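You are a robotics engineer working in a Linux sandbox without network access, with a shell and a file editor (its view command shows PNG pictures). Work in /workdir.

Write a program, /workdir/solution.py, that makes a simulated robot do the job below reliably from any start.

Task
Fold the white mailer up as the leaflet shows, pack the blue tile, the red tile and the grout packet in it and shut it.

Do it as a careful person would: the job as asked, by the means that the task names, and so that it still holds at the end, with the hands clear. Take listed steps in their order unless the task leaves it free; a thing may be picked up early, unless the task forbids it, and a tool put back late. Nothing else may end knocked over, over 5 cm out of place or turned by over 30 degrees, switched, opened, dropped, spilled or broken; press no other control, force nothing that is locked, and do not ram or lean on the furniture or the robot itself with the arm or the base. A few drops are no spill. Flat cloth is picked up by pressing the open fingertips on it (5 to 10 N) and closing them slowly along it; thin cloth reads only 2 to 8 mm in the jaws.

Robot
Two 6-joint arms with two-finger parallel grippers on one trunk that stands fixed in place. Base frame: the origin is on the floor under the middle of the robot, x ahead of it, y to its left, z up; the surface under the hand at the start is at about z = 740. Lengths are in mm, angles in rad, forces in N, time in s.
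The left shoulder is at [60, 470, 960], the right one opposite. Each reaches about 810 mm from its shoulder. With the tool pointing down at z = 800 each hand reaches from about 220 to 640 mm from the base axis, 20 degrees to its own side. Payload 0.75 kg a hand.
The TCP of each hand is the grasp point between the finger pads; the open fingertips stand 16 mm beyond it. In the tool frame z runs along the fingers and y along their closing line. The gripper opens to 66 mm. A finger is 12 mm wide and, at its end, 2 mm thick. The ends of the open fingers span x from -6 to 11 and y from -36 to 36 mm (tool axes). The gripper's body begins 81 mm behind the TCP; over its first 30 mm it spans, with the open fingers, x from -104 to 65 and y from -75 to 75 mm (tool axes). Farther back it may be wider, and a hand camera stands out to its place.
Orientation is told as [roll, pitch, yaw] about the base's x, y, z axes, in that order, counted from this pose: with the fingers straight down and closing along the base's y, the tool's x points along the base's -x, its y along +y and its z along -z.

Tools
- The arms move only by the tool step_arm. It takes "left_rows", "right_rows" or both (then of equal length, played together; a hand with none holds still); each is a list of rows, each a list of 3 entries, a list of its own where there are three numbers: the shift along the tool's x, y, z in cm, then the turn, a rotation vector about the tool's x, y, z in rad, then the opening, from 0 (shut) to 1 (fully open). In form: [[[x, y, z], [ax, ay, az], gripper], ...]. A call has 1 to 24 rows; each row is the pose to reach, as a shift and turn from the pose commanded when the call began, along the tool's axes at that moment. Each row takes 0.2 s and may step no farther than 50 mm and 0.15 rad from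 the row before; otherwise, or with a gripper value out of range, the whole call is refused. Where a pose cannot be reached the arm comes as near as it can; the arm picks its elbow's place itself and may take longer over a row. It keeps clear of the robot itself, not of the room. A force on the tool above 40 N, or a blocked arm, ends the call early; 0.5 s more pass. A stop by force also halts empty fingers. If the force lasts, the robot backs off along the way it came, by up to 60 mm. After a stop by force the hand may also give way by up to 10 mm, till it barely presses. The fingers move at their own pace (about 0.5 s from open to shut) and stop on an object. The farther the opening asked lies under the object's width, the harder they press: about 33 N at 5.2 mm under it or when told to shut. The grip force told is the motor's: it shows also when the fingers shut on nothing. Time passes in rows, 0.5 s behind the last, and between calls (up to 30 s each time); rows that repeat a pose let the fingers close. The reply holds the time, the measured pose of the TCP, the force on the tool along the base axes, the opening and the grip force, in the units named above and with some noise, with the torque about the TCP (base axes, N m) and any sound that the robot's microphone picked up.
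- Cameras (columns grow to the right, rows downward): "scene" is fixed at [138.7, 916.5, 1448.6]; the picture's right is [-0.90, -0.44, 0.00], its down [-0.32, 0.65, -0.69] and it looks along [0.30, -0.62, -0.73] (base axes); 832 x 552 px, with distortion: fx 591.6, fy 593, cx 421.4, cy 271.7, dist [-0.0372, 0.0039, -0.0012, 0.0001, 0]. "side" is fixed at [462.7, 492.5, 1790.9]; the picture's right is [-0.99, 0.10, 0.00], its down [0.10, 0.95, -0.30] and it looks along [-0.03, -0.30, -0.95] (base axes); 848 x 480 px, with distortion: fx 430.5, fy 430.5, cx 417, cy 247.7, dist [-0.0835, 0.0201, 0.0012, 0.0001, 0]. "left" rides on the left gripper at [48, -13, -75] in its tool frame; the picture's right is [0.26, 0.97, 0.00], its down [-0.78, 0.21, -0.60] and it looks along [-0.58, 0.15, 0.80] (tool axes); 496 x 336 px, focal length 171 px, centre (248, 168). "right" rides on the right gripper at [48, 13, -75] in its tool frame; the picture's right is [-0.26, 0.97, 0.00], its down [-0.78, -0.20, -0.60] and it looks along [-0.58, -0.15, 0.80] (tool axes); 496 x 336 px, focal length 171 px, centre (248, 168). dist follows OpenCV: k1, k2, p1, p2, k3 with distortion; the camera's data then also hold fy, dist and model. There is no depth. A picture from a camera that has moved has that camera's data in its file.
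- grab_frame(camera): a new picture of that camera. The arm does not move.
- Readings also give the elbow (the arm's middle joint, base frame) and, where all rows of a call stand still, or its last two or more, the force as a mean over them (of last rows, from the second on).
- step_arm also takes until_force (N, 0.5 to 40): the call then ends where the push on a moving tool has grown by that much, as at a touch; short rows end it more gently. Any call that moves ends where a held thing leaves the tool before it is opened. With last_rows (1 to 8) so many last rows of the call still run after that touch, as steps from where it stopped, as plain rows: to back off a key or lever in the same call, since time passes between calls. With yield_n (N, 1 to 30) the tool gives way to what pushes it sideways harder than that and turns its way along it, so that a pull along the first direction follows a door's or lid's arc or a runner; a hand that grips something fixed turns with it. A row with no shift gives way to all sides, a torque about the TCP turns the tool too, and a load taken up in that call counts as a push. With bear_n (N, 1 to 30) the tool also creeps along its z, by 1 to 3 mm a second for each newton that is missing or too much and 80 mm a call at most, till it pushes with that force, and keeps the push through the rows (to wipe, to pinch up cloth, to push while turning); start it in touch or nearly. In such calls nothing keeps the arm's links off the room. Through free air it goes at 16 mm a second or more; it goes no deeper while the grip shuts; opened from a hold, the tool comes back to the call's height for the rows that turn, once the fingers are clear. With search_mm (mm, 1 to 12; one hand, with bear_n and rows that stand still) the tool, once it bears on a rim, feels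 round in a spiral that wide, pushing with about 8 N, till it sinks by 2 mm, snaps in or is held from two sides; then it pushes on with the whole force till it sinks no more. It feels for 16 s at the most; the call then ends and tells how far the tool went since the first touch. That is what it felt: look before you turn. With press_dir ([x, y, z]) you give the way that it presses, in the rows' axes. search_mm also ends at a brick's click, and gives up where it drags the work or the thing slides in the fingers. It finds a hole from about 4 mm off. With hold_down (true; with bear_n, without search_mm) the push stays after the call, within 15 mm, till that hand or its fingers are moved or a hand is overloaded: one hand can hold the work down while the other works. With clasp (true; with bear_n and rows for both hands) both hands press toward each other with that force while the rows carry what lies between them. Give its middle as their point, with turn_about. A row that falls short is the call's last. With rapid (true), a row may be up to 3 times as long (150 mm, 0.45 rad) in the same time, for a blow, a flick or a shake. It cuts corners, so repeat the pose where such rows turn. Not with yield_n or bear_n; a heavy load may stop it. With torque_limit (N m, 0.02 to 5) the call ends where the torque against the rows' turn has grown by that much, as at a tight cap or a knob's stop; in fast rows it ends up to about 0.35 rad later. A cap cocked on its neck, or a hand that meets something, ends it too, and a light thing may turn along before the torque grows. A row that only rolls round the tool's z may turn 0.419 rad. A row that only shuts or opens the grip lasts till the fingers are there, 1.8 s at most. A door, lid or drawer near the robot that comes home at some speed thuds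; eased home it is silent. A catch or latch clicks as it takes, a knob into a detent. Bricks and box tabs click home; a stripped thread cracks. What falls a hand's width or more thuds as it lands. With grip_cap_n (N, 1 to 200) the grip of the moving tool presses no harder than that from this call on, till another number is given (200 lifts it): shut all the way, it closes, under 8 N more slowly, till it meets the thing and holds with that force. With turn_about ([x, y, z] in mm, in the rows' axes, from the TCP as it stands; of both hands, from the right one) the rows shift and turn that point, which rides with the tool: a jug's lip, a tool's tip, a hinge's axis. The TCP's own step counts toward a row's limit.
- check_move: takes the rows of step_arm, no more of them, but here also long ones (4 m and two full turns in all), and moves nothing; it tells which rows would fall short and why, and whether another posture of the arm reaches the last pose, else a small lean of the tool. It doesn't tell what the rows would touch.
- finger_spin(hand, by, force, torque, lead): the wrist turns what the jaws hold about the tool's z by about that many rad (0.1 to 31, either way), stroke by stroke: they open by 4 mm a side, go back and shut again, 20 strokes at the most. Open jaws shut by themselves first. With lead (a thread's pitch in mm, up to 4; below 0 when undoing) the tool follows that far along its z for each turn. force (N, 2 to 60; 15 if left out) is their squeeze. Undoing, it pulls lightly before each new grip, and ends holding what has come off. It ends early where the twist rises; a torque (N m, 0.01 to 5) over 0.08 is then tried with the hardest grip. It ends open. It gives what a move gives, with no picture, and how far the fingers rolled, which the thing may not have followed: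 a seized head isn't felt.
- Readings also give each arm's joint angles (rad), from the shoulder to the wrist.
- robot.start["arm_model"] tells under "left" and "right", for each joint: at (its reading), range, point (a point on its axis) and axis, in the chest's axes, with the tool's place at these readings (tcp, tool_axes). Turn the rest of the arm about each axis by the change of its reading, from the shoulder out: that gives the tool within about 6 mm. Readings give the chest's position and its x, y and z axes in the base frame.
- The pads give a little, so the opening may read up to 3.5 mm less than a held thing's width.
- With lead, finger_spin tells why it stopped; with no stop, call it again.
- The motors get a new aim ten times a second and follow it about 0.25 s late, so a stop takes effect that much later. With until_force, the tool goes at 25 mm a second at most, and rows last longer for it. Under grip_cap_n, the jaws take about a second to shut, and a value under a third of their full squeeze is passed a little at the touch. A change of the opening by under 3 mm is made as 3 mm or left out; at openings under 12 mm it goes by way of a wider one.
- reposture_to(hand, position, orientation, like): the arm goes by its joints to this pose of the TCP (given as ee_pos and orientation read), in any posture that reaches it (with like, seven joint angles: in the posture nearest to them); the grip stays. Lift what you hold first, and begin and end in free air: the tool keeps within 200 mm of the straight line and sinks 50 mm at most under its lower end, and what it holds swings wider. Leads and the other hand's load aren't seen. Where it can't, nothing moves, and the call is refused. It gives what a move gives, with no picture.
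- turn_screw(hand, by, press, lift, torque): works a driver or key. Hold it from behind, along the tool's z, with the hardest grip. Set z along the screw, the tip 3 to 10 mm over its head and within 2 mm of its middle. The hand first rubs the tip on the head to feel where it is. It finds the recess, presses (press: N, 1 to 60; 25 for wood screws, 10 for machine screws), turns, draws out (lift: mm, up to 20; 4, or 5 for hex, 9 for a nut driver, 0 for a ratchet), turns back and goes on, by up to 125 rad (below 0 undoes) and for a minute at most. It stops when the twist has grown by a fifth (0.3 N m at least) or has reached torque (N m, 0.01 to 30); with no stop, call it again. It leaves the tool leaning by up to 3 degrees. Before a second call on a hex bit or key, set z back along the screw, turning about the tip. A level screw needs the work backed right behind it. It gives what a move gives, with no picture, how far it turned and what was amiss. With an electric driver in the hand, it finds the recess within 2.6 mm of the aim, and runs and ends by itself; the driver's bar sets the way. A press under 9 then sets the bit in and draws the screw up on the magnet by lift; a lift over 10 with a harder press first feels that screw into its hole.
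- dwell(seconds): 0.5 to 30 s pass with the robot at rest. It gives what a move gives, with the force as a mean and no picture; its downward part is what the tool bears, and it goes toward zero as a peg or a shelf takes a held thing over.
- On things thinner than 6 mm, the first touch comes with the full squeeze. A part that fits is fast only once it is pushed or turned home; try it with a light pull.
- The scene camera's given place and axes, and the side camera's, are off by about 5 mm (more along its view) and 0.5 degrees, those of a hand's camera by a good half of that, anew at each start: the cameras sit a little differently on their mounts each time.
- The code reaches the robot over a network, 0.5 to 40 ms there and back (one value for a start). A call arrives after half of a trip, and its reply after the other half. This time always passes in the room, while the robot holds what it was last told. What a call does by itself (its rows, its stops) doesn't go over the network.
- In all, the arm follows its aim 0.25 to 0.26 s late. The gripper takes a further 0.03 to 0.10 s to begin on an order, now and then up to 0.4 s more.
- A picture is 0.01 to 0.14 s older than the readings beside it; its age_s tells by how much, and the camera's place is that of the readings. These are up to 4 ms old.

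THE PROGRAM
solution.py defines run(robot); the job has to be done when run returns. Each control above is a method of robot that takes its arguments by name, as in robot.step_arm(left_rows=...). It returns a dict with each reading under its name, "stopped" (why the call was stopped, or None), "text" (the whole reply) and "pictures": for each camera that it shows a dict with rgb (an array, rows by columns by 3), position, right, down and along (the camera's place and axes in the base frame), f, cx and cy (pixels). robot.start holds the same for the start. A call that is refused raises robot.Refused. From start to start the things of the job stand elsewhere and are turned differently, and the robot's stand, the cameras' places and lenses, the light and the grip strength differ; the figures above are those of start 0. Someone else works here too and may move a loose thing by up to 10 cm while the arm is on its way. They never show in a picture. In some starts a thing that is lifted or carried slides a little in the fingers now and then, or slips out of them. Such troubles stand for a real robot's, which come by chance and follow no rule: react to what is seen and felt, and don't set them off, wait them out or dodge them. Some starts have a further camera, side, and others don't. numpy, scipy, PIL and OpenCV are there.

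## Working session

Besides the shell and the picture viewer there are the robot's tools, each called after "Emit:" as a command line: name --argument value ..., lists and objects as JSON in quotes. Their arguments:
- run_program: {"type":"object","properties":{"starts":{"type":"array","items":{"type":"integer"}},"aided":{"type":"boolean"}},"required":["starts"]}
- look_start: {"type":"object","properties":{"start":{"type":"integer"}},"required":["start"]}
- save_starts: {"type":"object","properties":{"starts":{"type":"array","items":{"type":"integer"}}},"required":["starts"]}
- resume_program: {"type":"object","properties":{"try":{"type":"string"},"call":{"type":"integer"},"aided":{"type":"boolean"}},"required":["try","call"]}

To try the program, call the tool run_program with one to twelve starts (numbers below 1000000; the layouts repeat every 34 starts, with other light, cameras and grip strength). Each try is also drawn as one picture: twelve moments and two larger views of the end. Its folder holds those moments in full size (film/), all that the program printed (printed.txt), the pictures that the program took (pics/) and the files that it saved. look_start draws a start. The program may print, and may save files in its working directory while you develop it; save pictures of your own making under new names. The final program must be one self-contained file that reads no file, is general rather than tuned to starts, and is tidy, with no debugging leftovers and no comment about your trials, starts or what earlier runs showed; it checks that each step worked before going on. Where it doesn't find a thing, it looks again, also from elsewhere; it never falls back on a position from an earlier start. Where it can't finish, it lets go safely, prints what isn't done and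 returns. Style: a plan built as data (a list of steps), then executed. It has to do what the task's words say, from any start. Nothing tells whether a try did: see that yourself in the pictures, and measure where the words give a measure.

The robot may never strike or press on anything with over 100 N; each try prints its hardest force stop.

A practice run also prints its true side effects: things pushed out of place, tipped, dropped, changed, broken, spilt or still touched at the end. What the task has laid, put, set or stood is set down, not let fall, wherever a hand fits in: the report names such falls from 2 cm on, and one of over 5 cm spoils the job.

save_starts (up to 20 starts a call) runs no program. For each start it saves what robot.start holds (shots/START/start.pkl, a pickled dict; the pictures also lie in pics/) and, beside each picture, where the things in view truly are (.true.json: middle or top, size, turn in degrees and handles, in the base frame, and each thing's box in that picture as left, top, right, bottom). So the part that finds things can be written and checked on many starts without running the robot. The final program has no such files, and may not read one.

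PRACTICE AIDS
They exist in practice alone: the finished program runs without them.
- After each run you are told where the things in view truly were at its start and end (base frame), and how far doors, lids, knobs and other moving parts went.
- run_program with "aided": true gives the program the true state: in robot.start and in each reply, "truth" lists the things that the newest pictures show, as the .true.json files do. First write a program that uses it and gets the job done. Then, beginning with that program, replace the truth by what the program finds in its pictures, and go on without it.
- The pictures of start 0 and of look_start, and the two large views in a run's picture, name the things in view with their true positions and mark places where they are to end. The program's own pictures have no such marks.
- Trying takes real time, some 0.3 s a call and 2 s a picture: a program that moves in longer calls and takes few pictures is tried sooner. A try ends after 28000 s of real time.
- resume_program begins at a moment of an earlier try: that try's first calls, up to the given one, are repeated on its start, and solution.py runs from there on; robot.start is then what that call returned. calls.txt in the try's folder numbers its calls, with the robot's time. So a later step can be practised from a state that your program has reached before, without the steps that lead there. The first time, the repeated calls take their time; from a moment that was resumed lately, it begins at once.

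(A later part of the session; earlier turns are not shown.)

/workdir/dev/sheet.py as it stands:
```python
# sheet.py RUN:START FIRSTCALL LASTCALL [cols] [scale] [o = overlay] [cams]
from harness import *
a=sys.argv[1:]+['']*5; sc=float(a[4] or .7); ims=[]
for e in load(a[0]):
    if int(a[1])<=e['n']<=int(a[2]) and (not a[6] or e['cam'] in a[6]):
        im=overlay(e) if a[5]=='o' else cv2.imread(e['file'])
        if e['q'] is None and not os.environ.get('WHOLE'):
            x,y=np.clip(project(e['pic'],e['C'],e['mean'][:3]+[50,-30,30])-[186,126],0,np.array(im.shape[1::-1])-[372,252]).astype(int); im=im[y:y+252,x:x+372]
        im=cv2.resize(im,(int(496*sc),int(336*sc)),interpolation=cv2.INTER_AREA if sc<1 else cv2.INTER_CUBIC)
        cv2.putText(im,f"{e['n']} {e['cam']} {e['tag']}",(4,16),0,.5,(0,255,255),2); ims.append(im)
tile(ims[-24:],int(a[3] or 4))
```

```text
truly, parts that move: white mailer right outer wall turns from 90 (shut) to 0 (open) degrees: 0 at the start, -3 to 90.3 on the way, 89.6 at the end; white mailer right back ear turns from 90 (shut) to 0 (open) degrees: 0 at the start, 0 to 143.1 on the way, 89.6 at the end; white mailer right wall top turns from 90 (shut) to 0 (open) degrees: 0 at the start, -0.3 to 101.7 on the way, 87.5 at the end; white mailer back wall turns from 90 (shut) to 0 (open) degrees: -0 at the start, -0.1 to 91.1 on the way, 91.1 at the end; white mailer right inner wall turns from 90 (shut) to 0 (open) degrees: 0 at the start, -0.1 to 98.6 on the way, 91.9 at the end; white mailer right front ear turns from 90 (shut) to 0 (open) degrees: -0 at the start, -0 to 143.6 on the way, 89.5 at the end; white mailer front wall turns from 90 (shut) to 0 (open) degrees: 0 at the start, -0.9 to 91.7 on the way, 89.2 at the end; white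 mailer right lid wing turns from 90 (shut) to 0 (open) degrees: 0 at the start, -1.4 to 93.2 on the way, 89.2 at the end

start 7014: the program ran to its end; ended at 851 s after 542 calls; force stops 0; side effects: none; picture: runs/085_start7014/film.png
truly, at the start (base frame, mm): white mailer middle [378.0, 314.0, 741.0], turned -69.0 degrees; blue tile middle [502.0, -40.0, 757.0], turned 83.0 degrees; white mailer inside top [381.0, 315.0, 742.0], turned -69.0 degrees; red tile middle [418.0, -27.0, 757.0], turned 83.0 degrees; grout packet middle [335.0, -13.0, 758.0], turned 78.0 degrees; white mailer back wall middle [466.0, 348.0, 741.0], turned to -0.0 degrees (shut 90.0, open 0.0); white mailer left back ear middle [421.0, 460.0, 741.0], turned to 0.0 degrees (shut 90.0, open 0.0); white mailer left outer wall middle [331.0, 435.0, 741.0], turned to -0.0 degrees (shut 90.0, open 0.0); white mailer lid middle [554.0, 382.0, 741.0], turned to 0.0 degrees (shut 90.0, open 0.0); white mailer left lid wing middle [514.0, 488.0, 741.0], turned to 0.0 degrees (shut 90.0, open 0.0); white mailer left wall top middle [317.0, 469.0, 741.0], turned to 0.0 degrees (shut 90.0, open 0.0); white mailer right back ear middle [508.0, 235.0, 741.0], turned to 0.0 degrees (shut 90.0, open 0.0); white mailer front wall middle [289.0, 279.0, 741.0], turned to 0.0 degrees (shut 90.0, open 0.0); white mailer left inner wall middle [304.0, 502.0, 741.0], turned to 0.0 degrees (shut 90.0, open 0.0); white mailer right outer wall middle [425.0, 192.0, 741.0], turned to 0.0 degrees (shut 90.0, open 0.0); white mailer left front ear middle [247.0, 392.0, 741.0], turned to -0.0 degrees (shut 90.0, open 0.0)
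truly, at the end (base frame, mm): white mailer left wall top middle [369.0, 359.0, 809.0], turned to 88.2 degrees (shut 90.0, open 0.0); white mailer left outer wall middle [369.0, 361.0, 775.0], turned to 89.6 degrees (shut 90.0, open 0.0); white mailer left lid wing middle [368.0, 353.0, 781.0], turned to 88.4 degrees (shut 90.0, open 0.0); white mailer left inner wall middle [369.0, 356.0, 776.0], turned to 91.9 degrees (shut 90.0, open 0.0); white mailer lid middle [368.0, 265.0, 807.0], turned to 90.8 degrees (shut 90.0, open 0.0); white mailer front wall middle [306.0, 266.0, 775.0], turned to 89.2 degrees (shut 90.0, open 0.0); white mailer tuck flap middle [308.0, 266.0, 774.0], turned to 88.8 degrees (shut 90.0, open 0.0); white mailer back wall middle [428.0, 264.0, 775.0], turned to 91.1 degrees (shut 90.0, open 0.0); sample board middle [419.0, -27.0, 744.0], turned 81.0 degrees; white mailer right wall top middle [367.0, 171.0, 809.0], turned to 88.3 degrees (shut 90.0, open 0.0); white mailer right lid wing middle [366.0, 177.0, 781.0], turned to 88.9 degrees (shut 90.0, open 0.0); white mailer right inner wall middle [367.0, 174.0, 776.0], turned to 91.4 degrees (shut 90.0, open 0.0); white mailer right outer wall middle [367.0, 169.0, 775.0], turned to 89.6 degrees (shut 90.0, open 0.0)
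truly, parts that move: white mailer back wall turns from 90 (shut) to 0 (open) degrees: -0 at the start, -0.1 to 91.3 on the way, 91.1 at the end; white mailer left back ear turns from 90 (shut) to 0 (open) degrees: 0 at the start, 0 to 145.6 on the way, 89.6 at the end; white mailer left outer wall turns from 90 (shut) to 0 (open) degrees: -0 at the start, -0 to 103.6 on the way, 89.6 at the end; white mailer lid turns from 90 (shut) to 0 (open) degrees: 0 at the start, -79.5 to 90.9 on the way, 90.8 at the end; white mailer left lid wing turns from 90 (shut) to 0 (open) degrees: 0 at the start, 0 to 92.5 on the way, 88.4 at the end; white mailer left wall top turns from 90 (shut) to 0 (open) degrees: 0 at the start, -0.4 to 103.2 on the way, 88.2 at the end; white mailer right back ear turns from 90 (shut) to 0 (open) degrees: 0 at the start, 0 to 143.2 on the way, 89.5 at the end; white mailer front wall turns from 90 (shut) to 0 (open) degrees: 0 at the start, 0 to 91.7 on the way, 89.2 at the end

start 7013: the program ran to its end; ended at 894 s after 563 calls; force stops 0; side effects: none; picture: runs/085_start7013/film.png
truly, at the start (base frame, mm): white mailer middle [407.0, 283.0, 741.0], turned -77.0 degrees; blue tile middle [534.0, -186.0, 757.0], turned 71.0 degrees; white mailer inside top [411.0, 284.0, 742.0], turned -77.0 degrees; red tile middle [454.0, -156.0, 757.0], turned 71.0 degrees; grout packet middle [375.0, -126.0, 758.0], turned 66.0 degrees; sample board middle [454.0, -156.0, 744.0], turned 69.0 degrees; white mailer right front ear middle [342.0, 145.0, 741.0], turned to -0.0 degrees (shut 90.0, open 0.0); white mailer front wall middle [314.0, 262.0, 741.0], turned to 0.0 degrees (shut 90.0, open 0.0); white mailer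 right inner wall middle [451.0, 86.0, 741.0], turned to 0.0 degrees (shut 90.0, open 0.0); white mailer right outer wall middle [435.0, 156.0, 741.0], turned to 0.0 degrees (shut 90.0, open 0.0); white mailer right wall top middle [443.0, 121.0, 741.0], turned to 0.0 degrees (shut 90.0, open 0.0); white mailer right back ear middle [524.0, 186.0, 741.0], turned to 0.0 degrees (shut 90.0, open 0.0); white mailer left front ear middle [289.0, 381.0, 741.0], turned to -0.0 degrees (shut 90.0, open 0.0); white mailer back wall middle [499.0, 304.0, 741.0], turned to -0.0 degrees (shut 90.0, open 0.0); white mailer left outer wall middle [378.0, 410.0, 741.0], turned to -0.0 degrees (shut 90.0, open 0.0); white mailer left wall top middle [370.0, 445.0, 741.0], turned to 0.0 degrees (shut 90.0, open 0.0)
truly, at the end (base frame, mm): white mailer left wall top middle [360.0, 356.0, 809.0], turned to 89.2 degrees (shut 90.0, open 0.0); white mailer left outer wall middle [360.0, 359.0, 775.0], turned to 89.6 degrees (shut 90.0, open 0.0); white mailer left lid wing middle [360.0, 351.0, 781.0], turned to 88.4 degrees (shut 90.0, open 0.0); white mailer left inner wall middle [360.0, 354.0, 776.0], turned to 90.9 degrees (shut 90.0, open 0.0); sample board middle [454.0, -156.0, 744.0], turned 69.0 degrees; white mailer lid middle [363.0, 263.0, 807.0], turned to 90.8 degrees (shut 90.0, open 0.0); white mailer front wall middle [301.0, 261.0, 775.0], turned to 89.2 degrees (shut 90.0, open 0.0); white mailer tuck flap middle [303.0, 261.0, 774.0], turned to 88.8 degrees (shut 90.0, open 0.0); white mailer back wall middle [423.0, 264.0, 775.0], turned to 91.1 degrees (shut 90.0, open 0.0); white mailer right wall top middle [365.0, 169.0, 809.0], turned to 88.4 degrees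 (shut 90.0, open 0.0); white mailer right inner wall middle [365.0, 172.0, 776.0], turned to 91.4 degrees (shut 90.0, open 0.0); white mailer right outer wall middle [365.0, 167.0, 775.0], turned to 89.6 degrees (shut 90.0, open 0.0)
truly, parts that move: white mailer right front ear turns from 90 (shut) to 0 (open) degrees: -0 at the start, -0 to 145.8 on the way, 89.6 at the end; white mailer front wall turns from 90 (shut) to 0 (open) degrees: 0 at the start, -0.6 to 91.7 on the way, 89.2 at the end; white mailer right inner wall turns from 90 (shut) to 0 (open) degrees: 0 at the start, 0 to 102.5 on the way, 91.4 at the end; white mailer right outer wall turns from 90 (shut) to 0 (open) degrees: 0 at the start, -2.9 to 90.3 on the way, 89.6 at the end; white mailer right wall top turns from 90 (shut) to 0 (open) degrees: 0 at the start, -0.3 to 98 on the way, 88.4 at the end; white mailer right back ear turns from 90 (shut) to 0 (open) degrees: 0 at the start, 0 to 144.6 on the way, 89.5 at the end; white mailer left front ear turns from 90 (shut) to 0 (open) degrees: -0 at the start, -0 to 144.9 on the way, 89.6 at the end; white mailer back wall turns from 90 (shut) to 0 (open) degrees: -0 at the start, -0.1 to 91.7 on the way, 91.1 at the end

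start 6003: the program ran to its end; ended at 903 s after 569 calls; force stops 0; side effects: none; picture: runs/085_start6003/film.png
truly, at the start (base frame, mm): white mailer middle [453.0, 279.0, 741.0], turned -54.0 degrees; blue tile middle [387.0, -181.0, 757.0], turned -82.0 degrees; white mailer inside top [457.0, 281.0, 742.0], turned -54.0 degrees; red tile middle [472.0, -173.0, 757.0], turned -82.0 degrees; grout packet middle [556.0, -164.0, 758.0], turned -87.0 degrees; sample board middle [472.0, -173.0, 744.0], turned -84.0 degrees; white mailer front wall middle [377.0, 223.0, 741.0], turned to 0.0 degrees (shut 90.0, open 0.0); white mailer right front ear middle [448.0, 126.0, 741.0], turned to -0.0 degrees (shut 90.0, open 0.0); white mailer left front ear middle [307.0, 322.0, 741.0], turned to -0.0 degrees (shut 90.0, open 0.0); white mailer right outer wall middle [529.0, 173.0, 741.0], turned to 0.0 degrees (shut 90.0, open 0.0); white mailer left outer wall middle [377.0, 384.0, 741.0], turned to -0.0 degrees (shut 90.0, open 0.0); white mailer right wall top middle [551.0, 144.0, 741.0], turned to 0.0 degrees (shut 90.0, open 0.0); white mailer left wall top middle [356.0, 414.0, 741.0], turned to 0.0 degrees (shut 90.0, open 0.0); white mailer right inner wall middle [571.0, 115.0, 741.0], turned to 0.0 degrees (shut 90.0, open 0.0); white mailer back wall middle [531.0, 334.0, 741.0], turned to -0.0 degrees (shut 90.0, open 0.0); white mailer left inner wall middle [335.0, 443.0, 741.0], turned to 0.0 degrees (shut 90.0, open 0.0)
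truly, at the end (base frame, mm): white mailer left wall top middle [355.0, 363.0, 809.0], turned to 88.7 degrees (shut 90.0, open 0.0); white mailer left outer wall middle [355.0, 365.0, 775.0], turned to 89.6 degrees (shut 90.0, open 0.0); white mailer left lid wing middle [355.0, 357.0, 781.0], turned to 88.4 degrees (shut 90.0, open 0.0); white mailer left inner wall middle [355.0, 360.0, 776.0], turned to 91.4 degrees (shut 90.0, open 0.0); sample board middle [470.0, -173.0, 744.0], turned -84.0 degrees; white mailer lid middle [358.0, 269.0, 807.0], turned to 90.8 degrees (shut 90.0, open 0.0); white mailer front wall middle [297.0, 267.0, 775.0], turned to 89.2 degrees (shut 90.0, open 0.0); white mailer tuck flap middle [299.0, 267.0, 774.0], turned to 88.8 degrees (shut 90.0, open 0.0); white mailer back wall middle [418.0, 271.0, 775.0], turned to 91.1 degrees (shut 90.0, open 0.0); white mailer right wall top middle [361.0, 175.0, 809.0], turned to 88.2 degrees (shut 90.0, open 0.0); white mailer right lid wing middle [360.0, 181.0, 781.0], turned to 88.6 degrees (shut 90.0, open 0.0); white mailer right inner wall middle [361.0, 178.0, 776.0], turned to 91.7 degrees (shut 90.0, open 0.0); white mailer right outer wall middle [361.0, 173.0, 775.0], turned to 89.6 degrees (shut 90.0, open 0.0)
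truly, parts that move: white mailer front wall turns from 90 (shut) to 0 (open) degrees: 0 at the start, -0.4 to 91.7 on the way, 89.2 at the end; white mailer right front ear turns from 90 (shut) to 0 (open) degrees: -0 at the start, -0 to 144.1 on the way, 89.5 at the end; white mailer left front ear turns from 90 (shut) to 0 (open) degrees: -0 at the start, -0 to 146.1 on the way, 89.6 at the end; white mailer right outer wall turns from 90 (shut) to 0 (open) degrees: 0 at the start, -2.2 to 90.3 on the way, 89.6 at the end; white mailer left outer wall turns from 90 (shut) to 0 (open) degrees: -0 at the start, -0 to 103.7 on the way, 89.6 at the end; white mailer right wall top turns from 90 (shut) to 0 (open) degrees: 0 at the start, -0.3 to 101.5 on the way, 88.2 at the end; white mailer left wall top turns from 90 (shut) to 0 (open) degrees: 0 at the start, -0.7 to 102.8 on the way, 88.7 at the end; white mailer right inner wall turns from 90 (shut) to 0 (open) degrees: 0 at the start, 0 to 104.3 on the way, 91.7 at the end
```

```bash
cd /workdir; ls runs | tail -15; wc -l dev/parts/*.py
```

```text
082_start5107
082_start5108
084_start5101
085_start5107
085_start6003
085_start7004
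085_start7010
085_start7012
085_start7013
085_start7014
085_start7025
085_start7029
085_start7031
085_start7032
085_start7033
  1067 dev/parts/a_core.py
   167 dev/parts/b_job.py
   168 dev/parts/c_start.py
   259 dev/parts/d_walls.py
   289 dev/parts/e_sides.py
   180 dev/parts/e_tow.py
   160 dev/parts/f_pack.py
   185 dev/parts/g_shut.py
   171 dev/parts/h_plan.py
  2646 total
```

```bash
cd /workdir; ls runs/085_start7010; grep -v "^MARK" runs/085_start7010/log.txt | cut -c1-220 | tail -120
```

```text
calls.txt
film
film.png
log.pkl
log.txt
marks2.pkl
pics
printed.txt
solution.py
425 gripped R [344 170   9] miss [-1.2 -0.4  3.2] g 49.6 F [-3  5  4] | 
432 held 1.00 [-1.   0.5] blue 349 1 786 90 | err 2 -2 -3 yaw -0 tilt 1
434 down R [262   1   1] miss [-0.5  1.8  0.7] g 49.6 F [ 3 -2  1] | 
437 sight 1.03 blue 348 -1 740 -90 | err 2 -2 0 yaw -0 tilt 0
441 sight 1.04 blue 347 -2 740 90 | err 1 -3 0 yaw -0 tilt 0
443 gripped L [262   0   4] miss [ 1.4  0.9 -0.2] g 49.6 F [-6 -4  6] | 
449 look lsi 647/765   | 
450 held 0.98 [ 1.5 -0. ] blue 364 292 830 -2 | err 3 -2 -0 yaw -0 tilt 0
452 down L [-30   4   6] miss [-0.9 -1.3 -1.5] g 49.6 F [1 1 5] | 
455 sight 1.03 blue 365 290 742 -2 | err 3 -3 -0 yaw -0 tilt 0
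455 MARK pack blue tile t=719 real 919
459 sight 0.78 red  567 -21 749 -34 | err 5 -3 0 yaw 1 tilt 0
459 sight 0.60 grou 615 45 749 -43 | err 2 -5 0 yaw -3 tilt 0
461 sight 0.57 red  566 -23 749 -35 | err 4 -5 0 yaw 0 tilt 0
465 sight 0.74 red  567 -22 749 -34 | err 5 -4 0 yaw 1 tilt 0
467 sight 0.59 red  566 -22 749 -34 | err 4 -4 0 yaw 1 tilt 0
471 sight 0.77 red  567 -21 749 -34 | err 5 -3 0 yaw 1 tilt 0
473 sight 0.60 red  566 -22 749 -34 | err 4 -4 0 yaw 1 tilt 0
477 sight 0.80 red  567 -21 749 -34 | err 5 -3 0 yaw 1 tilt 0
479 sight 0.60 red  566 -22 749 -34 | err 4 -4 0 yaw 1 tilt 0
483 sight 0.78 red  567 -21 749 -34 | err 5 -3 0 yaw 1 tilt 0
485 sight 0.62 red  566 -23 749 145 | err 4 -5 0 yaw 0 tilt 0
487 gripped L [275 220  16] miss [-0.4 -0.5 -0.9] g 49.6 F [-6 -4  4] | 
494 held 1.05 [-1.5  0. ] red  349 2 785 -91 | err 2 -3 1 yaw -1 tilt 0
496 down L [262   2   8] miss [-1.1  0.7 -2.7] g 49.6 F [-6 -6  7] | 
499 sight 0.70 red  350 0 740 89 | err 3 -4 0 yaw -1 tilt 0
501 sight 1.08 red  349 2 740 -90 | err 2 -2 0 yaw -0 tilt 0
503 gripped L [258   1   2] miss [ 1.1 -0.1  1.5] g 49.6 F [-4 -3  4] | 
512 look lsi 569/628   | 
513 held 1.00 [-2. -1.] red  358 229 831 -2 | err 3 -4 -2 yaw 0 tilt 1
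515 down L [31  2  4] miss [ 0.2  1.4 -0.2] g 49.6 F [-2 -2  6] | 
518 sight 1.10 red  356 229 742 -2 | err 3 -3 -0 yaw 0 tilt 0
518 MARK pack red tile t=798 real 993
522 sight 0.60 grou 615 45 749 -42 | err 2 -5 0 yaw -2 tilt 0
524 sight 1.22 grou 615 46 749 -40 | err 2 -4 0 yaw 0 tilt 0
526 gripped L [202 267  19] miss [ 1.5 -1.4 -0.4] g 45.1 F [ -9 -12   3] | 
530 held 1.64 [ 1. -0.] grou 351 -1 785 -90 | err 2 -4 1 yaw 0 tilt 0
532 down L [262   3  11] miss [-2.1 -0.4 -2.5] g 45.1 F [-5 -4  5] | 
535 sight 1.34 grou 350 -3 740 -90 | err 1 -4 0 yaw 0 tilt 0
538 sight 1.27 grou 350 -2 740 90 | err 1 -3 0 yaw 0 tilt 0
540 gripped L [262   3   2] miss [-0.2  0.1  2.5] g 44.0 F [6 3 5] | 
549 look lsi 688/782   | 
550 held 1.25 [1. 0.] grou 362 260 831 -2 | err 4 -2 -3 yaw 0 tilt 0
552 down L [-1  3 21] miss [ 0.7  0.2 -0.3] g 44.0 F [0 0 4] | 
555 sight 1.10 grou 361 261 758 -2 | err 3 -3 -0 yaw -1 tilt 0
555 MARK pack grout packet t=856 real 1040
558 look l 172/187   | 
565 look rsi 649/758 L:-12 lw:92  | B=91 L=-13 lw=92
565 MARK fold_left_wing t=874 real 1063
567 look r 152/181   | 
571 part R [110  45 151] miss [ 0.4 -0.5 -0.8] g 0.7 F [12 -3  2] | rw=54 x=356
573 folded R [ 76  34 154] miss [-3.  -5.8 -0.1] g 30.7 F [19 -4  2] | rw=89
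576 look rsi 368/422 rw:91  | 
576 MARK fold_right_wing t=892 real 1101
578 lowered R [ 75 -24 104] miss [-2.  -2.3  1.6] g 30.7 F [2 0 4] | rw=92 L=33 yaw=-91
582 look rsi 685/752 L:34 rw:89  | rw=87
582 MARK lower_wings t=898 real 1118
586 look r 136/151   | 
595 look lrsi 661/774 L:43 T:88 lw:89 rw:89  | L=43 lw=88 T=88
595 MARK fold_tuck t=921 real 1166
595 PRINT Could not tuck the flap in: injected after fold_tuck @ | 
605 LOST lrsi 858/1666 L:4 T:57 rw:36 lw:63 rw~36/51 L~4/10 lw~63/54 T~57/51 d~-8,-1 | rw=51 L=10 lw=54 T=51 x=366 y=268 yaw=-86
605 look lrsi 1311/1594 L:8 T:52 rw:52 lw:56 d~7,1 | 
608 look r 57/63   | 
617 look lrsi 1000/1252 L:7 T:3  | L=6 T=5 x=364
619 look l 210/287   | 
625 look rsi 577/698 L:-6 lw:92  | L=-6 lw=92
625 MARK fold_left_wing t=984 real 1238
627 look r 128/147   | B=89
631 part R [107  35 147] miss [-0.8 -0.4  0.9] g 1.5 F [14 -5  2] | rw=61
633 folded R [ 73  26 149] miss [-1.3 -3.   0.1] g 30.7 F [18 -6  3] | rw=94
636 look rsi 343/378 rw:96  | 
636 MARK fold_right_wing t=998 real 1264
638 lowered R [ 74 -20 105] miss [-1.4 -1.9  2.6] g 30.7 F [3 0 3] | L=36
642 look rsi 615/696 L:36 rw:87  | rw=87
642 MARK lower_wings t=1004 real 1280
645 look r 23/27   | 
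654 look lrsi 587/676 L:41 T:88 lw:89 rw:87  | L=41 lw=88 T=89
654 MARK fold_tuck t=1022 real 1314
657 look l 94/97   | 
  > 660 stopped in row 1 (left hand): the held thing left the tool; the commanded pose is now the measured one
665 taken L [  0 -21 131] miss [0.  0.9 0.7] g 54.4 F [1 1 3] | L=43 x=367 yaw=-84
666 tuck (118, 45) L [  1 -18 122] miss [-0.8  1.5 -0.8] g 40.3 F [ 8  4 -1] | L=48 T=115
667 tuck (118, 60) L [  0 -28 101] miss [-0.3  0.5 -1.7] g 40.7 F [1 0 6] | L=60
668 tuck (108, 68) L [  0 -35  87] miss [ 0.3  0.7 -0.7] g 47.0 F [ 0 -1  3] | L=68 T=108
674 look lrsi 555/610 L:67 T:109 lw:89 rw:90 T~109/104 | T=104
674 MARK tuck_in t=1050 real 1358
676 look l 42/42  T~109/104 | B=91
677 down L [ -1 -33  80] miss [  0.9  -8.2 -13. ] g 0.0 F [-6  0 29] | B=86 rw=89 L=89 T=90
679 pressed L [ -1 -32  80] miss [  1.   -8.7 -12.9] g 0.0 F [-6 -1 33] | 
684 look lrsi 412/466 L:85 T:93 lw:89 rw:90  | B=89 L=85 T=94
684 MARK press_lid t=1063 real 1373
684 PRINT Could not press the lid shut: it did not come out as it should @ | 
693 look lrsi 848/1011 L:92 T:93 rw:90 lw:87 L~92/85 | 
695 look l 55/57  L~92/85 | 
696 down L [  1 -35  80] miss [ -1.1  -4.4 -10.1] g 0.0 F [-4 -2 15] | B=84 L=90 T=88
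698 pressed L [  1 -35  80] miss [ -1.1  -4.4 -10.2] g 0.0 F [-3 -2 14] | 
703 look lrsi 473/581 L:93 T:90 lw:87 rw:90 L~93/86 | B=88 L=86 T=93
703 MARK press_lid t=1090 real 1400
703 PRINT Could not press the lid shut: it did not come out as it should @ | 
712 look lrsi 926/1196 L:95 T:90 rw:90 lw:87 L~95/86 | 
714 look l 53/54  L~95/86 | 
715 down L [  1 -34  80] miss [-1.  -3.  -7.4] g 0.0 F [-6 -5  3] | B=85 L=90 T=89
717 pressed L [  1 -34  80] miss [-1.1 -2.8 -7.5] g 0.0 F [-4 -5  3] | 
722 look lrsi 533/641 L:94 T:90 lw:87 rw:90 L~94/86 | B=88 L=86 T=93
722 MARK press_lid t=1116 real 1425
722 PRINT Could not press the lid shut: it did not come out as it should @ | 
731 look lrsi 807/1025 L:94 T:90 rw:90 lw:76 L~94/86 | 
731 chose 0 None
731 chose 0 None
731 PRINT Could not fold the wings in: the left hand has no room to work @roomiest:1208 < approach:1215 < fold_left_wing:2341 | 
740 look lrsi 941/1221 L:94 T:83 rw:90 lw:77 L~94/86 lw~77/88 T~83/93 | 
740 chose 0 None
742 chose 0 None
742 PRINT Could not slide the mailer between the hands: the left hand has no room to work @roomiest:1208 < approach:1215 < grip_left_wall:1865 < slide_mailer:2073 | 
751 look lrsi 630/766 L:93 T:84 rw:90 lw:76 L~93/86 lw~76/88 T~84/93 | 
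751 chose 0 None
752 chose 0 None
752 PRINT Could not slide the mailer between the hands: the left hand has no room to work @roomiest:1208 < approach:1215 < grip_left_wall:1865 < slide_mailer:2073 | 
752 STOP
```

```bash
cd /workdir; cat dev/parts/g_shut.py
```

```text
# ---------------------------------------------------------------- shutting

TUCK_HINGE = 248.2
WINGS = ["left wing", "right wing"]
SHUT_FINGERS = np.concatenate([np.linspace(*finger_cuts(0, side)[0:3:2], 20).reshape(-1, 3) for side in (1, -1)])


def against(job, name, angles, spot, pointing, closing, clear=0.0):
    """The pose in which the shut fingers, their tips at a spot of a panel, touch its outer face."""
    frame = job.belief.base() @ job.local(name, angles)
    tool = job.at(place(job.local(name, angles), [*spot, 0]), pointing, closing)
    skin = place(inverse(frame) @ tool, SHUT_FINGERS)
    depth = skin[panel_at(skin[:, :2]) == NAMES.index(name), 2].max()
    return pose(None, -frame[:3, 2] * (depth + CARD / 2 + clear)) @ tool


def on_left_wing(job, way, wing, lid, out=0.0):
    bias, spin = way
    frame = job.local("left wing", {"left wing": wing, "lid": lid})
    return job.at(place(frame, [-130, 210, 0]), frame[:3, :3] @ compass(-np.interp(wing, [5, 80], [20, bias])),
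                  spin * frame[:3, 2], TIP + out * W)


def on_right_wing(job, way, wing, lid, opening=0.0, out=0.0):
    """The pose and opening with a fingertip on the right wing's outer face, turned with it as far as the arm gets."""
    most, bias, spin = way
    spot = place(job.local("right wing", {"right wing": wing, "lid": lid}), [128, 205, -CARD / 2])
    lie = job.local("right wing", {"right wing": min(wing, most), "lid": min(lid, 0)})[:3, :3]
    return job.at(spot, lie @ compass(180 + bias), spin * lie[:, 2], pad(max(opening, CARD), -spin) + out * W), opening


def fold_left_wing(job):
    """Grips the left wing, folds it square and steers the lid upright by it."""
    def keys():
        return [(job.angle("left wing"), job.angle("lid")), (max(job.angle("left wing"), 40), -5), (93, -5)]

    job.ways["left"] = way = job.approach("left", product((68, 62, 74, 80), (1, -1)), lambda way: [
        (on_left_wing(job, way, *keys()[0], 45), {})] + [
        (on_left_wing(job, way, *key), {"left wing": key[0], "lid": key[1]})
        for key in between(keys() + [(93, 35)], 25)], 30, ["left wing"])
    job.rig.move("left", on_left_wing(job, way, *keys()[0]), speed=10)
    job.rig.grip("left", 0, grip_cap_n=8)
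    job.rig.move("left", [on_left_wing(job, way, *key) for key in between(keys(), 5)])
    job.expect({"left wing": 93, "lid": -5})
    job.look("right", *job.rig.fixed, measure=["lid", "left wing"])
    if not bent(job, "left wing", 80):
        raise Failure("the left wing did not fold")


def fold_right_wing(job):
    """Grips the right wing and folds it part way, and pushes it square with one finger."""
    def keys(way):
        first, lid = job.angle("right wing"), job.angle("lid")
        return [(first, lid, 0), (max(first, way[0]), lid, 0), (max(first, way[0]) + 4, lid, 30), (94, lid, 30)]

    job.ways["right"] = way = job.approach("right", product((62, 55, 48), (20, 10, 30), (1, -1)), lambda way: [
        (on_right_wing(job, way, *keys(way)[0], 45)[0], {})] + [
        (on_right_wing(job, way, *key)[0], {"right wing": key[0], "lid": key[1]})
        for key in keys(way) + [(94, 40, 30)]], 30, ["right wing"], enough=10)
    job.rig.move("right", on_right_wing(job, way, *keys(way)[0])[0], speed=10)
    job.rig.grip("right", 0, grip_cap_n=8)
    job.rig.move("right", [on_right_wing(job, way, *key) for key in between(keys(way)[:2], 5)])
    note(job, "part", "right", "right")
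    job.rig.move("right", [on_right_wing(job, way, *key) for key in between(keys(way)[1:], 5)], grip_cap_n=200)
    note(job, "folded", "right", "right")
    job.expect({"right wing": 94})
    job.look("right", *job.rig.fixed, measure=["right wing"])
    if not bent(job, "right wing", 84):
        raise Failure("the right wing did not fold")


def lower_wings(job):
    """Both hands lower the lid until its wings are inside the walls."""
    rig, lids = job.rig, steps(-5, 36, 3)
    rig.play({"left": rig.line("left", [(on_left_wing(job, job.ways["left"], 93, lid), 0) for lid in lids]),
              "right": rig.line("right", [on_right_wing(job, job.ways["right"], 94, lid, 30) for lid in lids])})
    note(job, "lowered", "right", "right")
    job.back_off("right", 55)
    job.expect({"lid": lids[-1], "right wing": 88})
    job.look("right", *rig.fixed, measure=["lid", "right wing"])


def wings_inside(job):
    return shut(job) or bent(job, "lid", 28) and all(bent(job, wing, 84) for wing in WINGS)


def grip_tuck(job, *goals):
    """The right hand grips the tuck from the side; gives its poses on through some angles of the tuck and the lid."""
    def keys(size):
        return between([(job.angle("tuck"), job.angle("lid")), *goals], size)

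    def tool(way, tuck, lid, out=0.0):
        bias, spin = way
        frame = job.local("tuck", {"tuck": tuck, "lid": lid})
        return job.at(place(frame, [69, TUCK_HINGE + 35, 0]), frame[:3, :3] @ compass(180 + bias),
                      spin * frame[:3, 2], TIP + out * W)

    way = job.approach("right", product((0, -12, 12), (1, -1)), lambda way: [(tool(way, *keys(25)[0], 40), {})] + [
        (tool(way, *key), {"tuck": key[0], "lid": key[1]}) for key in keys(25)], 28, ["tuck", "right wing"], 2)
    job.rig.move("right", tool(way, *keys(6)[0]), speed=10)
    job.rig.grip("right", 0, grip_cap_n=15)
    return [tool(way, *key) for key in keys(6)]


def fold_tuck(job):
    """The right hand takes the tuck, relieves the left hand and folds the tuck square."""
    fold = grip_tuck(job, (max(job.angle("tuck"), 20), 42), (90, 42))
    if "left" in job.ways:
        job.rig.grip("left", 24, grip_cap_n=200)
        job.back_off("left", 85)
    job.rig.move("right", fold)
    job.expect({"tuck": 90, "lid": 42, "left wing": 88})
    job.look(measure=["lid", "tuck", *WINGS])
    if not (wings_inside(job) and bent(job, "tuck", 70)):
        raise Failure("the tuck did not fold")


def open_lid(job):
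    """After a vain try at shutting the box, bends the tuck and the lid back as far as the hands need room."""
    if bent(job, "tuck", 20):
        job.rig.move("right", grip_tuck(job, (-18, job.angle("lid")), (0, job.angle("lid"))))
        job.rig.grip("right", 24, grip_cap_n=200)
        job.back_off("right", 70)
        job.expect({"tuck": 0})
        job.look(measure=["lid", "tuck"])
    if bent(job, "lid", -25) and not within_reach(job):
        lay_lid_back(job)


def tuck_in(job):
    """The left hand pinches the lid and the tuck towards each other, and lowers the tuck behind the front wall."""
    rig = job.rig

    def tool(way, tuck, lid, spare=0.0):
        spin, lean = way
        back, front = (place(job.local(name, {"tuck": tuck, "lid": lid}), [0, TUCK_HINGE + v, -CARD / 2])
                       for name, v in (("lid", -37), ("tuck", 40)))
        span = back - front
        return (job.at(front + span / 2, turn(lean * DEG * unit(span)) @ np.cross(span, U), spin * span),
                min(np.linalg.norm(span) + spare, OPEN))

    keys = [(job.angle("tuck"), job.angle("lid")), (118, 45), (118, 60), (108, 68)]
    way = job.approach("left", product((1, -1), (0, -15)), lambda way: [(raised(tool(way, *keys[0])[0], 50), {})] + [
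        (tool(way, *key)[0], {"tuck": key[0], "lid": key[1]}) for key in keys[:-1]], OPEN, ["tuck", "lid"], 2)
    keys[0] = job.angle("tuck") + 3, job.angle("lid")
    rig.move("left", [tool(way, *keys[0], 12)], speed=10, rest=1)
    rig.grip("left", tool(way, *keys[0])[1])
    rig.grip("right", 8, grip_cap_n=200)
    job.back_off("right", 70)
    note(job, "taken", cam="right")
    for pair in zip(keys, keys[1:]):
        rig.move("left", [tool(way, *key) for key in between(pair, 4)])
        note(job, f"tuck {pair[1]}")
    rig.grip("left", tool(way, *keys[-1], 6)[1])
    job.back_off("left", 60)
    job.expect({"tuck": 104, "lid": 68})
    job.look(measure=["lid", "tuck", *WINGS])


def tuck_inside(job):
    edge = place(job.local("tuck"), [0, 312, 0])
    return shut(job) or wings_inside(job) and edge[1] > -HALF_WIDTH - 2 and edge[2] < HEIGHT - 3


def press_lid(job):
    rig = job.rig

    def tool(closing, lid, clear=0.0):
        return against(job, "lid", {"lid": lid}, [0, TUCK_HINGE - 19], -W, compass(closing), clear)

    way = job.approach("left", (90, 270, 180, 0), lambda way: [
        (tool(way, job.angle("lid"), 35), {}), (tool(way, 90), {"lid": 90})], 0, ["lid", "tuck", "front"])
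    rig.move("left", [tool(way, lid) for lid in steps(job.angle("lid"), 90, 2)], speed=8)
    note(job, "down")
    rig.move("left", tool(way, 90), push=-14 * W * (rig.miss("left")[2] > -6), rest=2)
    note(job, "pressed", "left", "right")
    job.lid_home = rig.miss("left")[2] > -3
    rig.move("left", tool(way, 90, 50), speed=10, rest=5)
    job.expect({"lid": 90, "tuck": 90}, 2)
    job.look(measure=["lid", "tuck", *WINGS])


def shut(job):
    """Whether the lid was felt to go home, and neither it nor a flap is seen to stand out."""
    return job.lid_home and bent(job, "lid", 82) and all(bent(job, flap, 60) for flap in ("tuck", *WINGS))
```

```bash
cd /workdir/dev; python3 sheet.py 085:7010 669 684 3 0.6 - 2>&1 | tail -3
```

```text
(no output)
```

View /workdir/view/sheet.png

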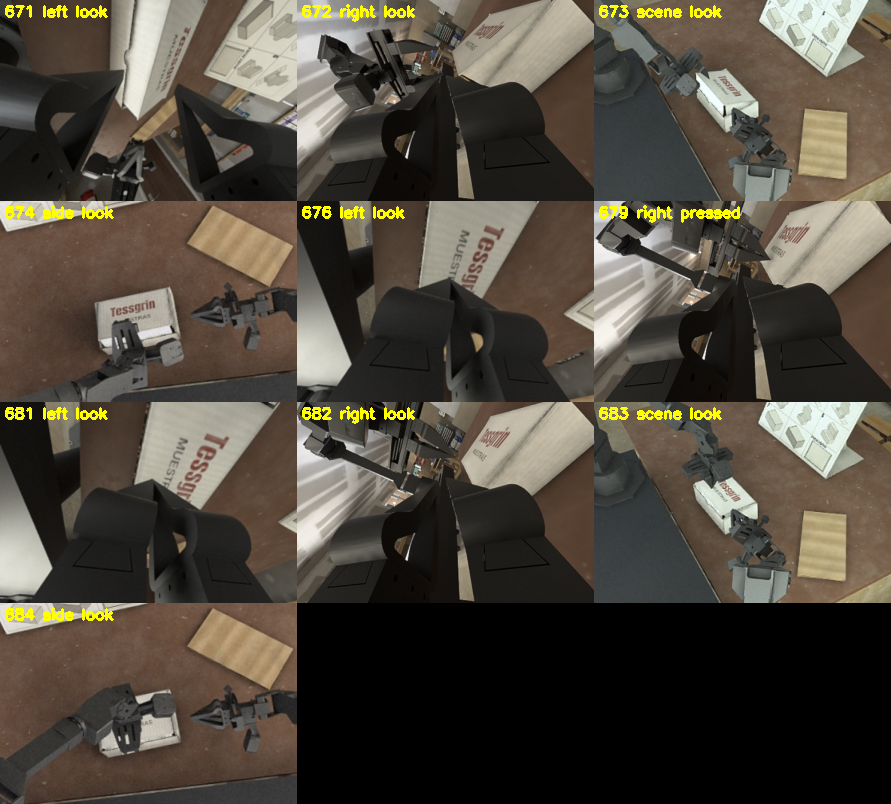

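```bash
cd /workdir; cat dev/parts/h_plan.py
```

```text
# -------------------------------------------------------------------- plan


def let_go(job, hand):
    """Sets down what a hand carries, opens it (mainly by its upper finger) and draws it back."""
    rig, arm = job.rig, job.rig.arms[hand]
    if arm.load is not None and arm.width > 10:
        with suppress(Failure):
            rig.move(hand, raised(rig.tool(hand), TABLE - place(rig.tool(hand), TIP)[2]), speed=5, until_force=15)
    arm.load, tool = None, rig.aimed(hand)
    with suppress(Failure):
        rig.move(hand, [(tool @ pose(None, np.sign(tool[2, 1]) * more / 2 * V), min(arm.width + 14 + more, OPEN))
                        for more in steps(0, min(60 * abs(tool[2, 1]), OPEN - arm.width), 10)], rest=2, grip_cap_n=200)
    for distance, lift in ((80, 12), (40, 30), (0, 60)):
        with suppress(Failure):
            return job.back_off(hand, distance, lift)


def hold_floor(job):
    """Keeps the half folded mailer from tipping up or sliding, with a left finger on its floor."""
    def tool(way, w):
        u, v, spin = way
        return job.at([u, v, w], -W, spin * V)

    if not job.locked:
        job.belief.expect_at(*job.work_place, 10)
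    way = job.roomiest("left", product((-20, -35, 0), (5, -15), (-1, 1)), lambda way: [
        (tool(way, 150), {}), (tool(way, 2), {})], 0, ["floor", "left inner"], enough=10)
    job.go("left", tool(way, 150), 0, 0, [tool(way, 2)])
    job.rig.move("left", tool(way, 2), speed=12)
    job.rig.move("left", tool(way, 2), push=-7 * W)
    note(job, "floor")


def free_right_hand(job):
    """The right hand lets go of the half folded mailer while the left one holds it, and pins it if no side is in."""
    with suppress(Failure):
        hold_floor(job)
    let_go(job, "right")
    if not job.locked:
        job.expect(dict.fromkeys(ENDS, 42) | {"%s %s ear" % where: 74 for where in EARS}, 10)
        with suppress(Failure):
            job.look(measure=2 * loose_creases(job))
            pin_blank(job)
    let_go(job, "left")


def loose_creases(job):
    return [name for name in CREASES if not any(name in side_panels(side) for side in job.locked)
            and "rim" not in name and not (job.locked and name in ENDS)]


def clear_hands(job):
    for hand in ("right", "left", "right"):
        with suppress(Failure):
            job.park(hand)


def take_stock(job):
    """Looks anew at every crease that is not locked, from one place after another if need be."""
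    for shift, *attitude in job.in_turn("stock", [((-70, 60, 260), 0, 0, -30), ((-40, 150, 240), 10, -90, -70)]):
        with suppress(Failure):
            job.go("left", hovering(np.r_[job.belief.mean[:2], 0] + shift, *attitude), OPEN, 2)
        with suppress(Failure):
            return job.look(measure=2 * loose_creases(job))


def recover(job, afresh):
    """Frees the hands, unless the right one holds the blank down and may go on doing so, and sees how things stand."""
    let_go(job, "left")
    if not afresh and (pinned(job) or walls_held(job)):
        take_stock(job)
        if pinned(job) or walls_held(job):
            return
    if job.tippy:
        free_right_hand(job)
    else:
        let_go(job, "right")
    if surveyed(job):
        take_stock(job)
    if locked(job, "right") and not wings_inside(job):
        with suppress(Failure):
            open_lid(job)


def surveyed(job):
    return "board" in job.things


def calibrated(job, hand):
    return hand in job.calibrated


def within_reach(job):
    """Whether the mailer lies near enough to its place; half folded, it is moved only if a hand has lacked room."""
    awkward = job.tippy and not job.locked or bent(job, "left wing", 20)
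    slack = 8 if awkward and not job.cramped else 3.5 if locked(job, "right") else 2
    return in_place(job, slack) or walls_held(job) or wings_inside(job)


def locked(job, side):
    return side in job.locked


# What a step is for, the test that tells that it is done, and its moves: each a function with its arguments.
Step = namedtuple("Step", "purpose test moves")

PLAN = [
    Step("find the mailer and the goods", (surveyed,), [(survey,)]),
    Step("push the board aside", (board_aside,), [(push_board_aside,)]),
    Step("slide the mailer between the hands", (within_reach,), [(slide_mailer,)]),
    Step("sight the mailer with the right hand", (calibrated, "right"), [(calibrate, "right")]),
    *(Step(f"crease the {side} {end} ear", (bent, f"{side} {end} ear", 62), [(pin_blank,), (fold_ear, side, end)])
      for side, end in EARS),
    Step("crease the front wall", (bent, "front", 12), [(pin_blank,), (crease_wall, "front", 55)]),
    Step("crease the back wall", (bent, "back", 12), [(pin_blank,), (crease_wall, "back", 70)]),
    Step("crease the left side", (left_side_creased,), [(pin_blank,), (crease_left_side,)]),
    Step("stand the walls up", (walls_up,), [(pin_blank,), (stand_front_wall,), (stand_back_wall,)]),
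    Step("lay the lid back", (lid_back,), [(lay_lid_back,)]),
    Step("roll in the left side", (locked, "left"), [(roll_left_side,), (leave_ears,)]),
    Step("raise the right side", (bent, "right outer", 30), [(take_right_side,), (raise_right_side,)]),
    Step("roll in the right side", (locked, "right"), [(swing_right_side,), (roll_right_side,)]),
    Step("set the box straight", (within_reach,), [(slide_mailer,)]),
    *(Step(f"pack the {name}", (packed, name), [(pack, name)]) for name in GOODS),
    Step("set the packed box straight", (within_reach,), [(slide_mailer,)]),
    Step("fold the wings in", (wings_inside,), [(fold_left_wing,), (fold_right_wing,), (lower_wings,)]),
    Step("tuck the flap in", (tuck_inside,), [(fold_tuck,), (tuck_in,)]),
    Step("press the lid shut", (shut,), [(press_lid,)]),
    Step("push the board back", (board_back,), [(push_board_back,)]),
]
TRIES_PER_STEP = 5


def call(job, function, *arguments):
    return function(job, *arguments)


def work_through(job):
    """Does those steps of the plan that are not done yet; gives the step that fails, if one does."""
    for step in PLAN:
        try:
            if not call(job, *step.test):
                for move in step.moves:
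                    call(job, *move)
                if not call(job, *step.test):
                    raise Failure("it did not come out as it should")
        except Failure as trouble:
            print(f"Could not {step.purpose}: {trouble}")
            job.cramped = isinstance(trouble, NoRoom)
            return step
    return None


def give_up(job, step):
    for hand in ("left", "right"):
        let_go(job, hand)
    with suppress(Failure):
        if surveyed(job) and not board_back(job):
            push_board_back(job)
    print("Not done:", "; ".join(later.purpose for later in PLAN[PLAN.index(step):-1] or [step]))


def run(robot):
    job, failures = Job(robot), Counter()
    while step := work_through(job):
        failures[step.purpose] += 1
        if failures[step.purpose] == TRIES_PER_STEP:
            give_up(job, step)
            break
        recover(job, afresh=failures[step.purpose] % 2 == 0)
    clear_hands(job)
```

```bash
cd /workdir; ls runs/085_start7010/pics | tail -42 | tr '\n' ' '; ls runs/085_start7010/film
```

```text
750_right.json 750_right.png 751_scene.json 751_scene.png 752_side.json 752_side.png 754_left.json 754_left.png 757_right.json 757_right.png 759_left.json 759_left.png 760_right.json 760_right.png 761_scene.json 761_scene.png 762_side.json 762_side.png 768_left.json 768_left.png 769_right.json 769_right.png 770_scene.json 770_scene.png 771_side.json 771_side.png 777_left.json 777_left.png 778_right.json 778_right.png 779_scene.json 779_scene.png 780_side.json 780_side.png 788_left.json 788_left.png 789_right.json 789_right.png 790_scene.json 790_scene.png 791_side.json 791_side.png 00_0s.png
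01_90s.png
02_218s.png
03_489s.png
04_611s.png
05_738s.png
06_847s.png
07_921s.png
08_998s.png
09_1063s.png
10_1116s.png
11_1174s.png
```

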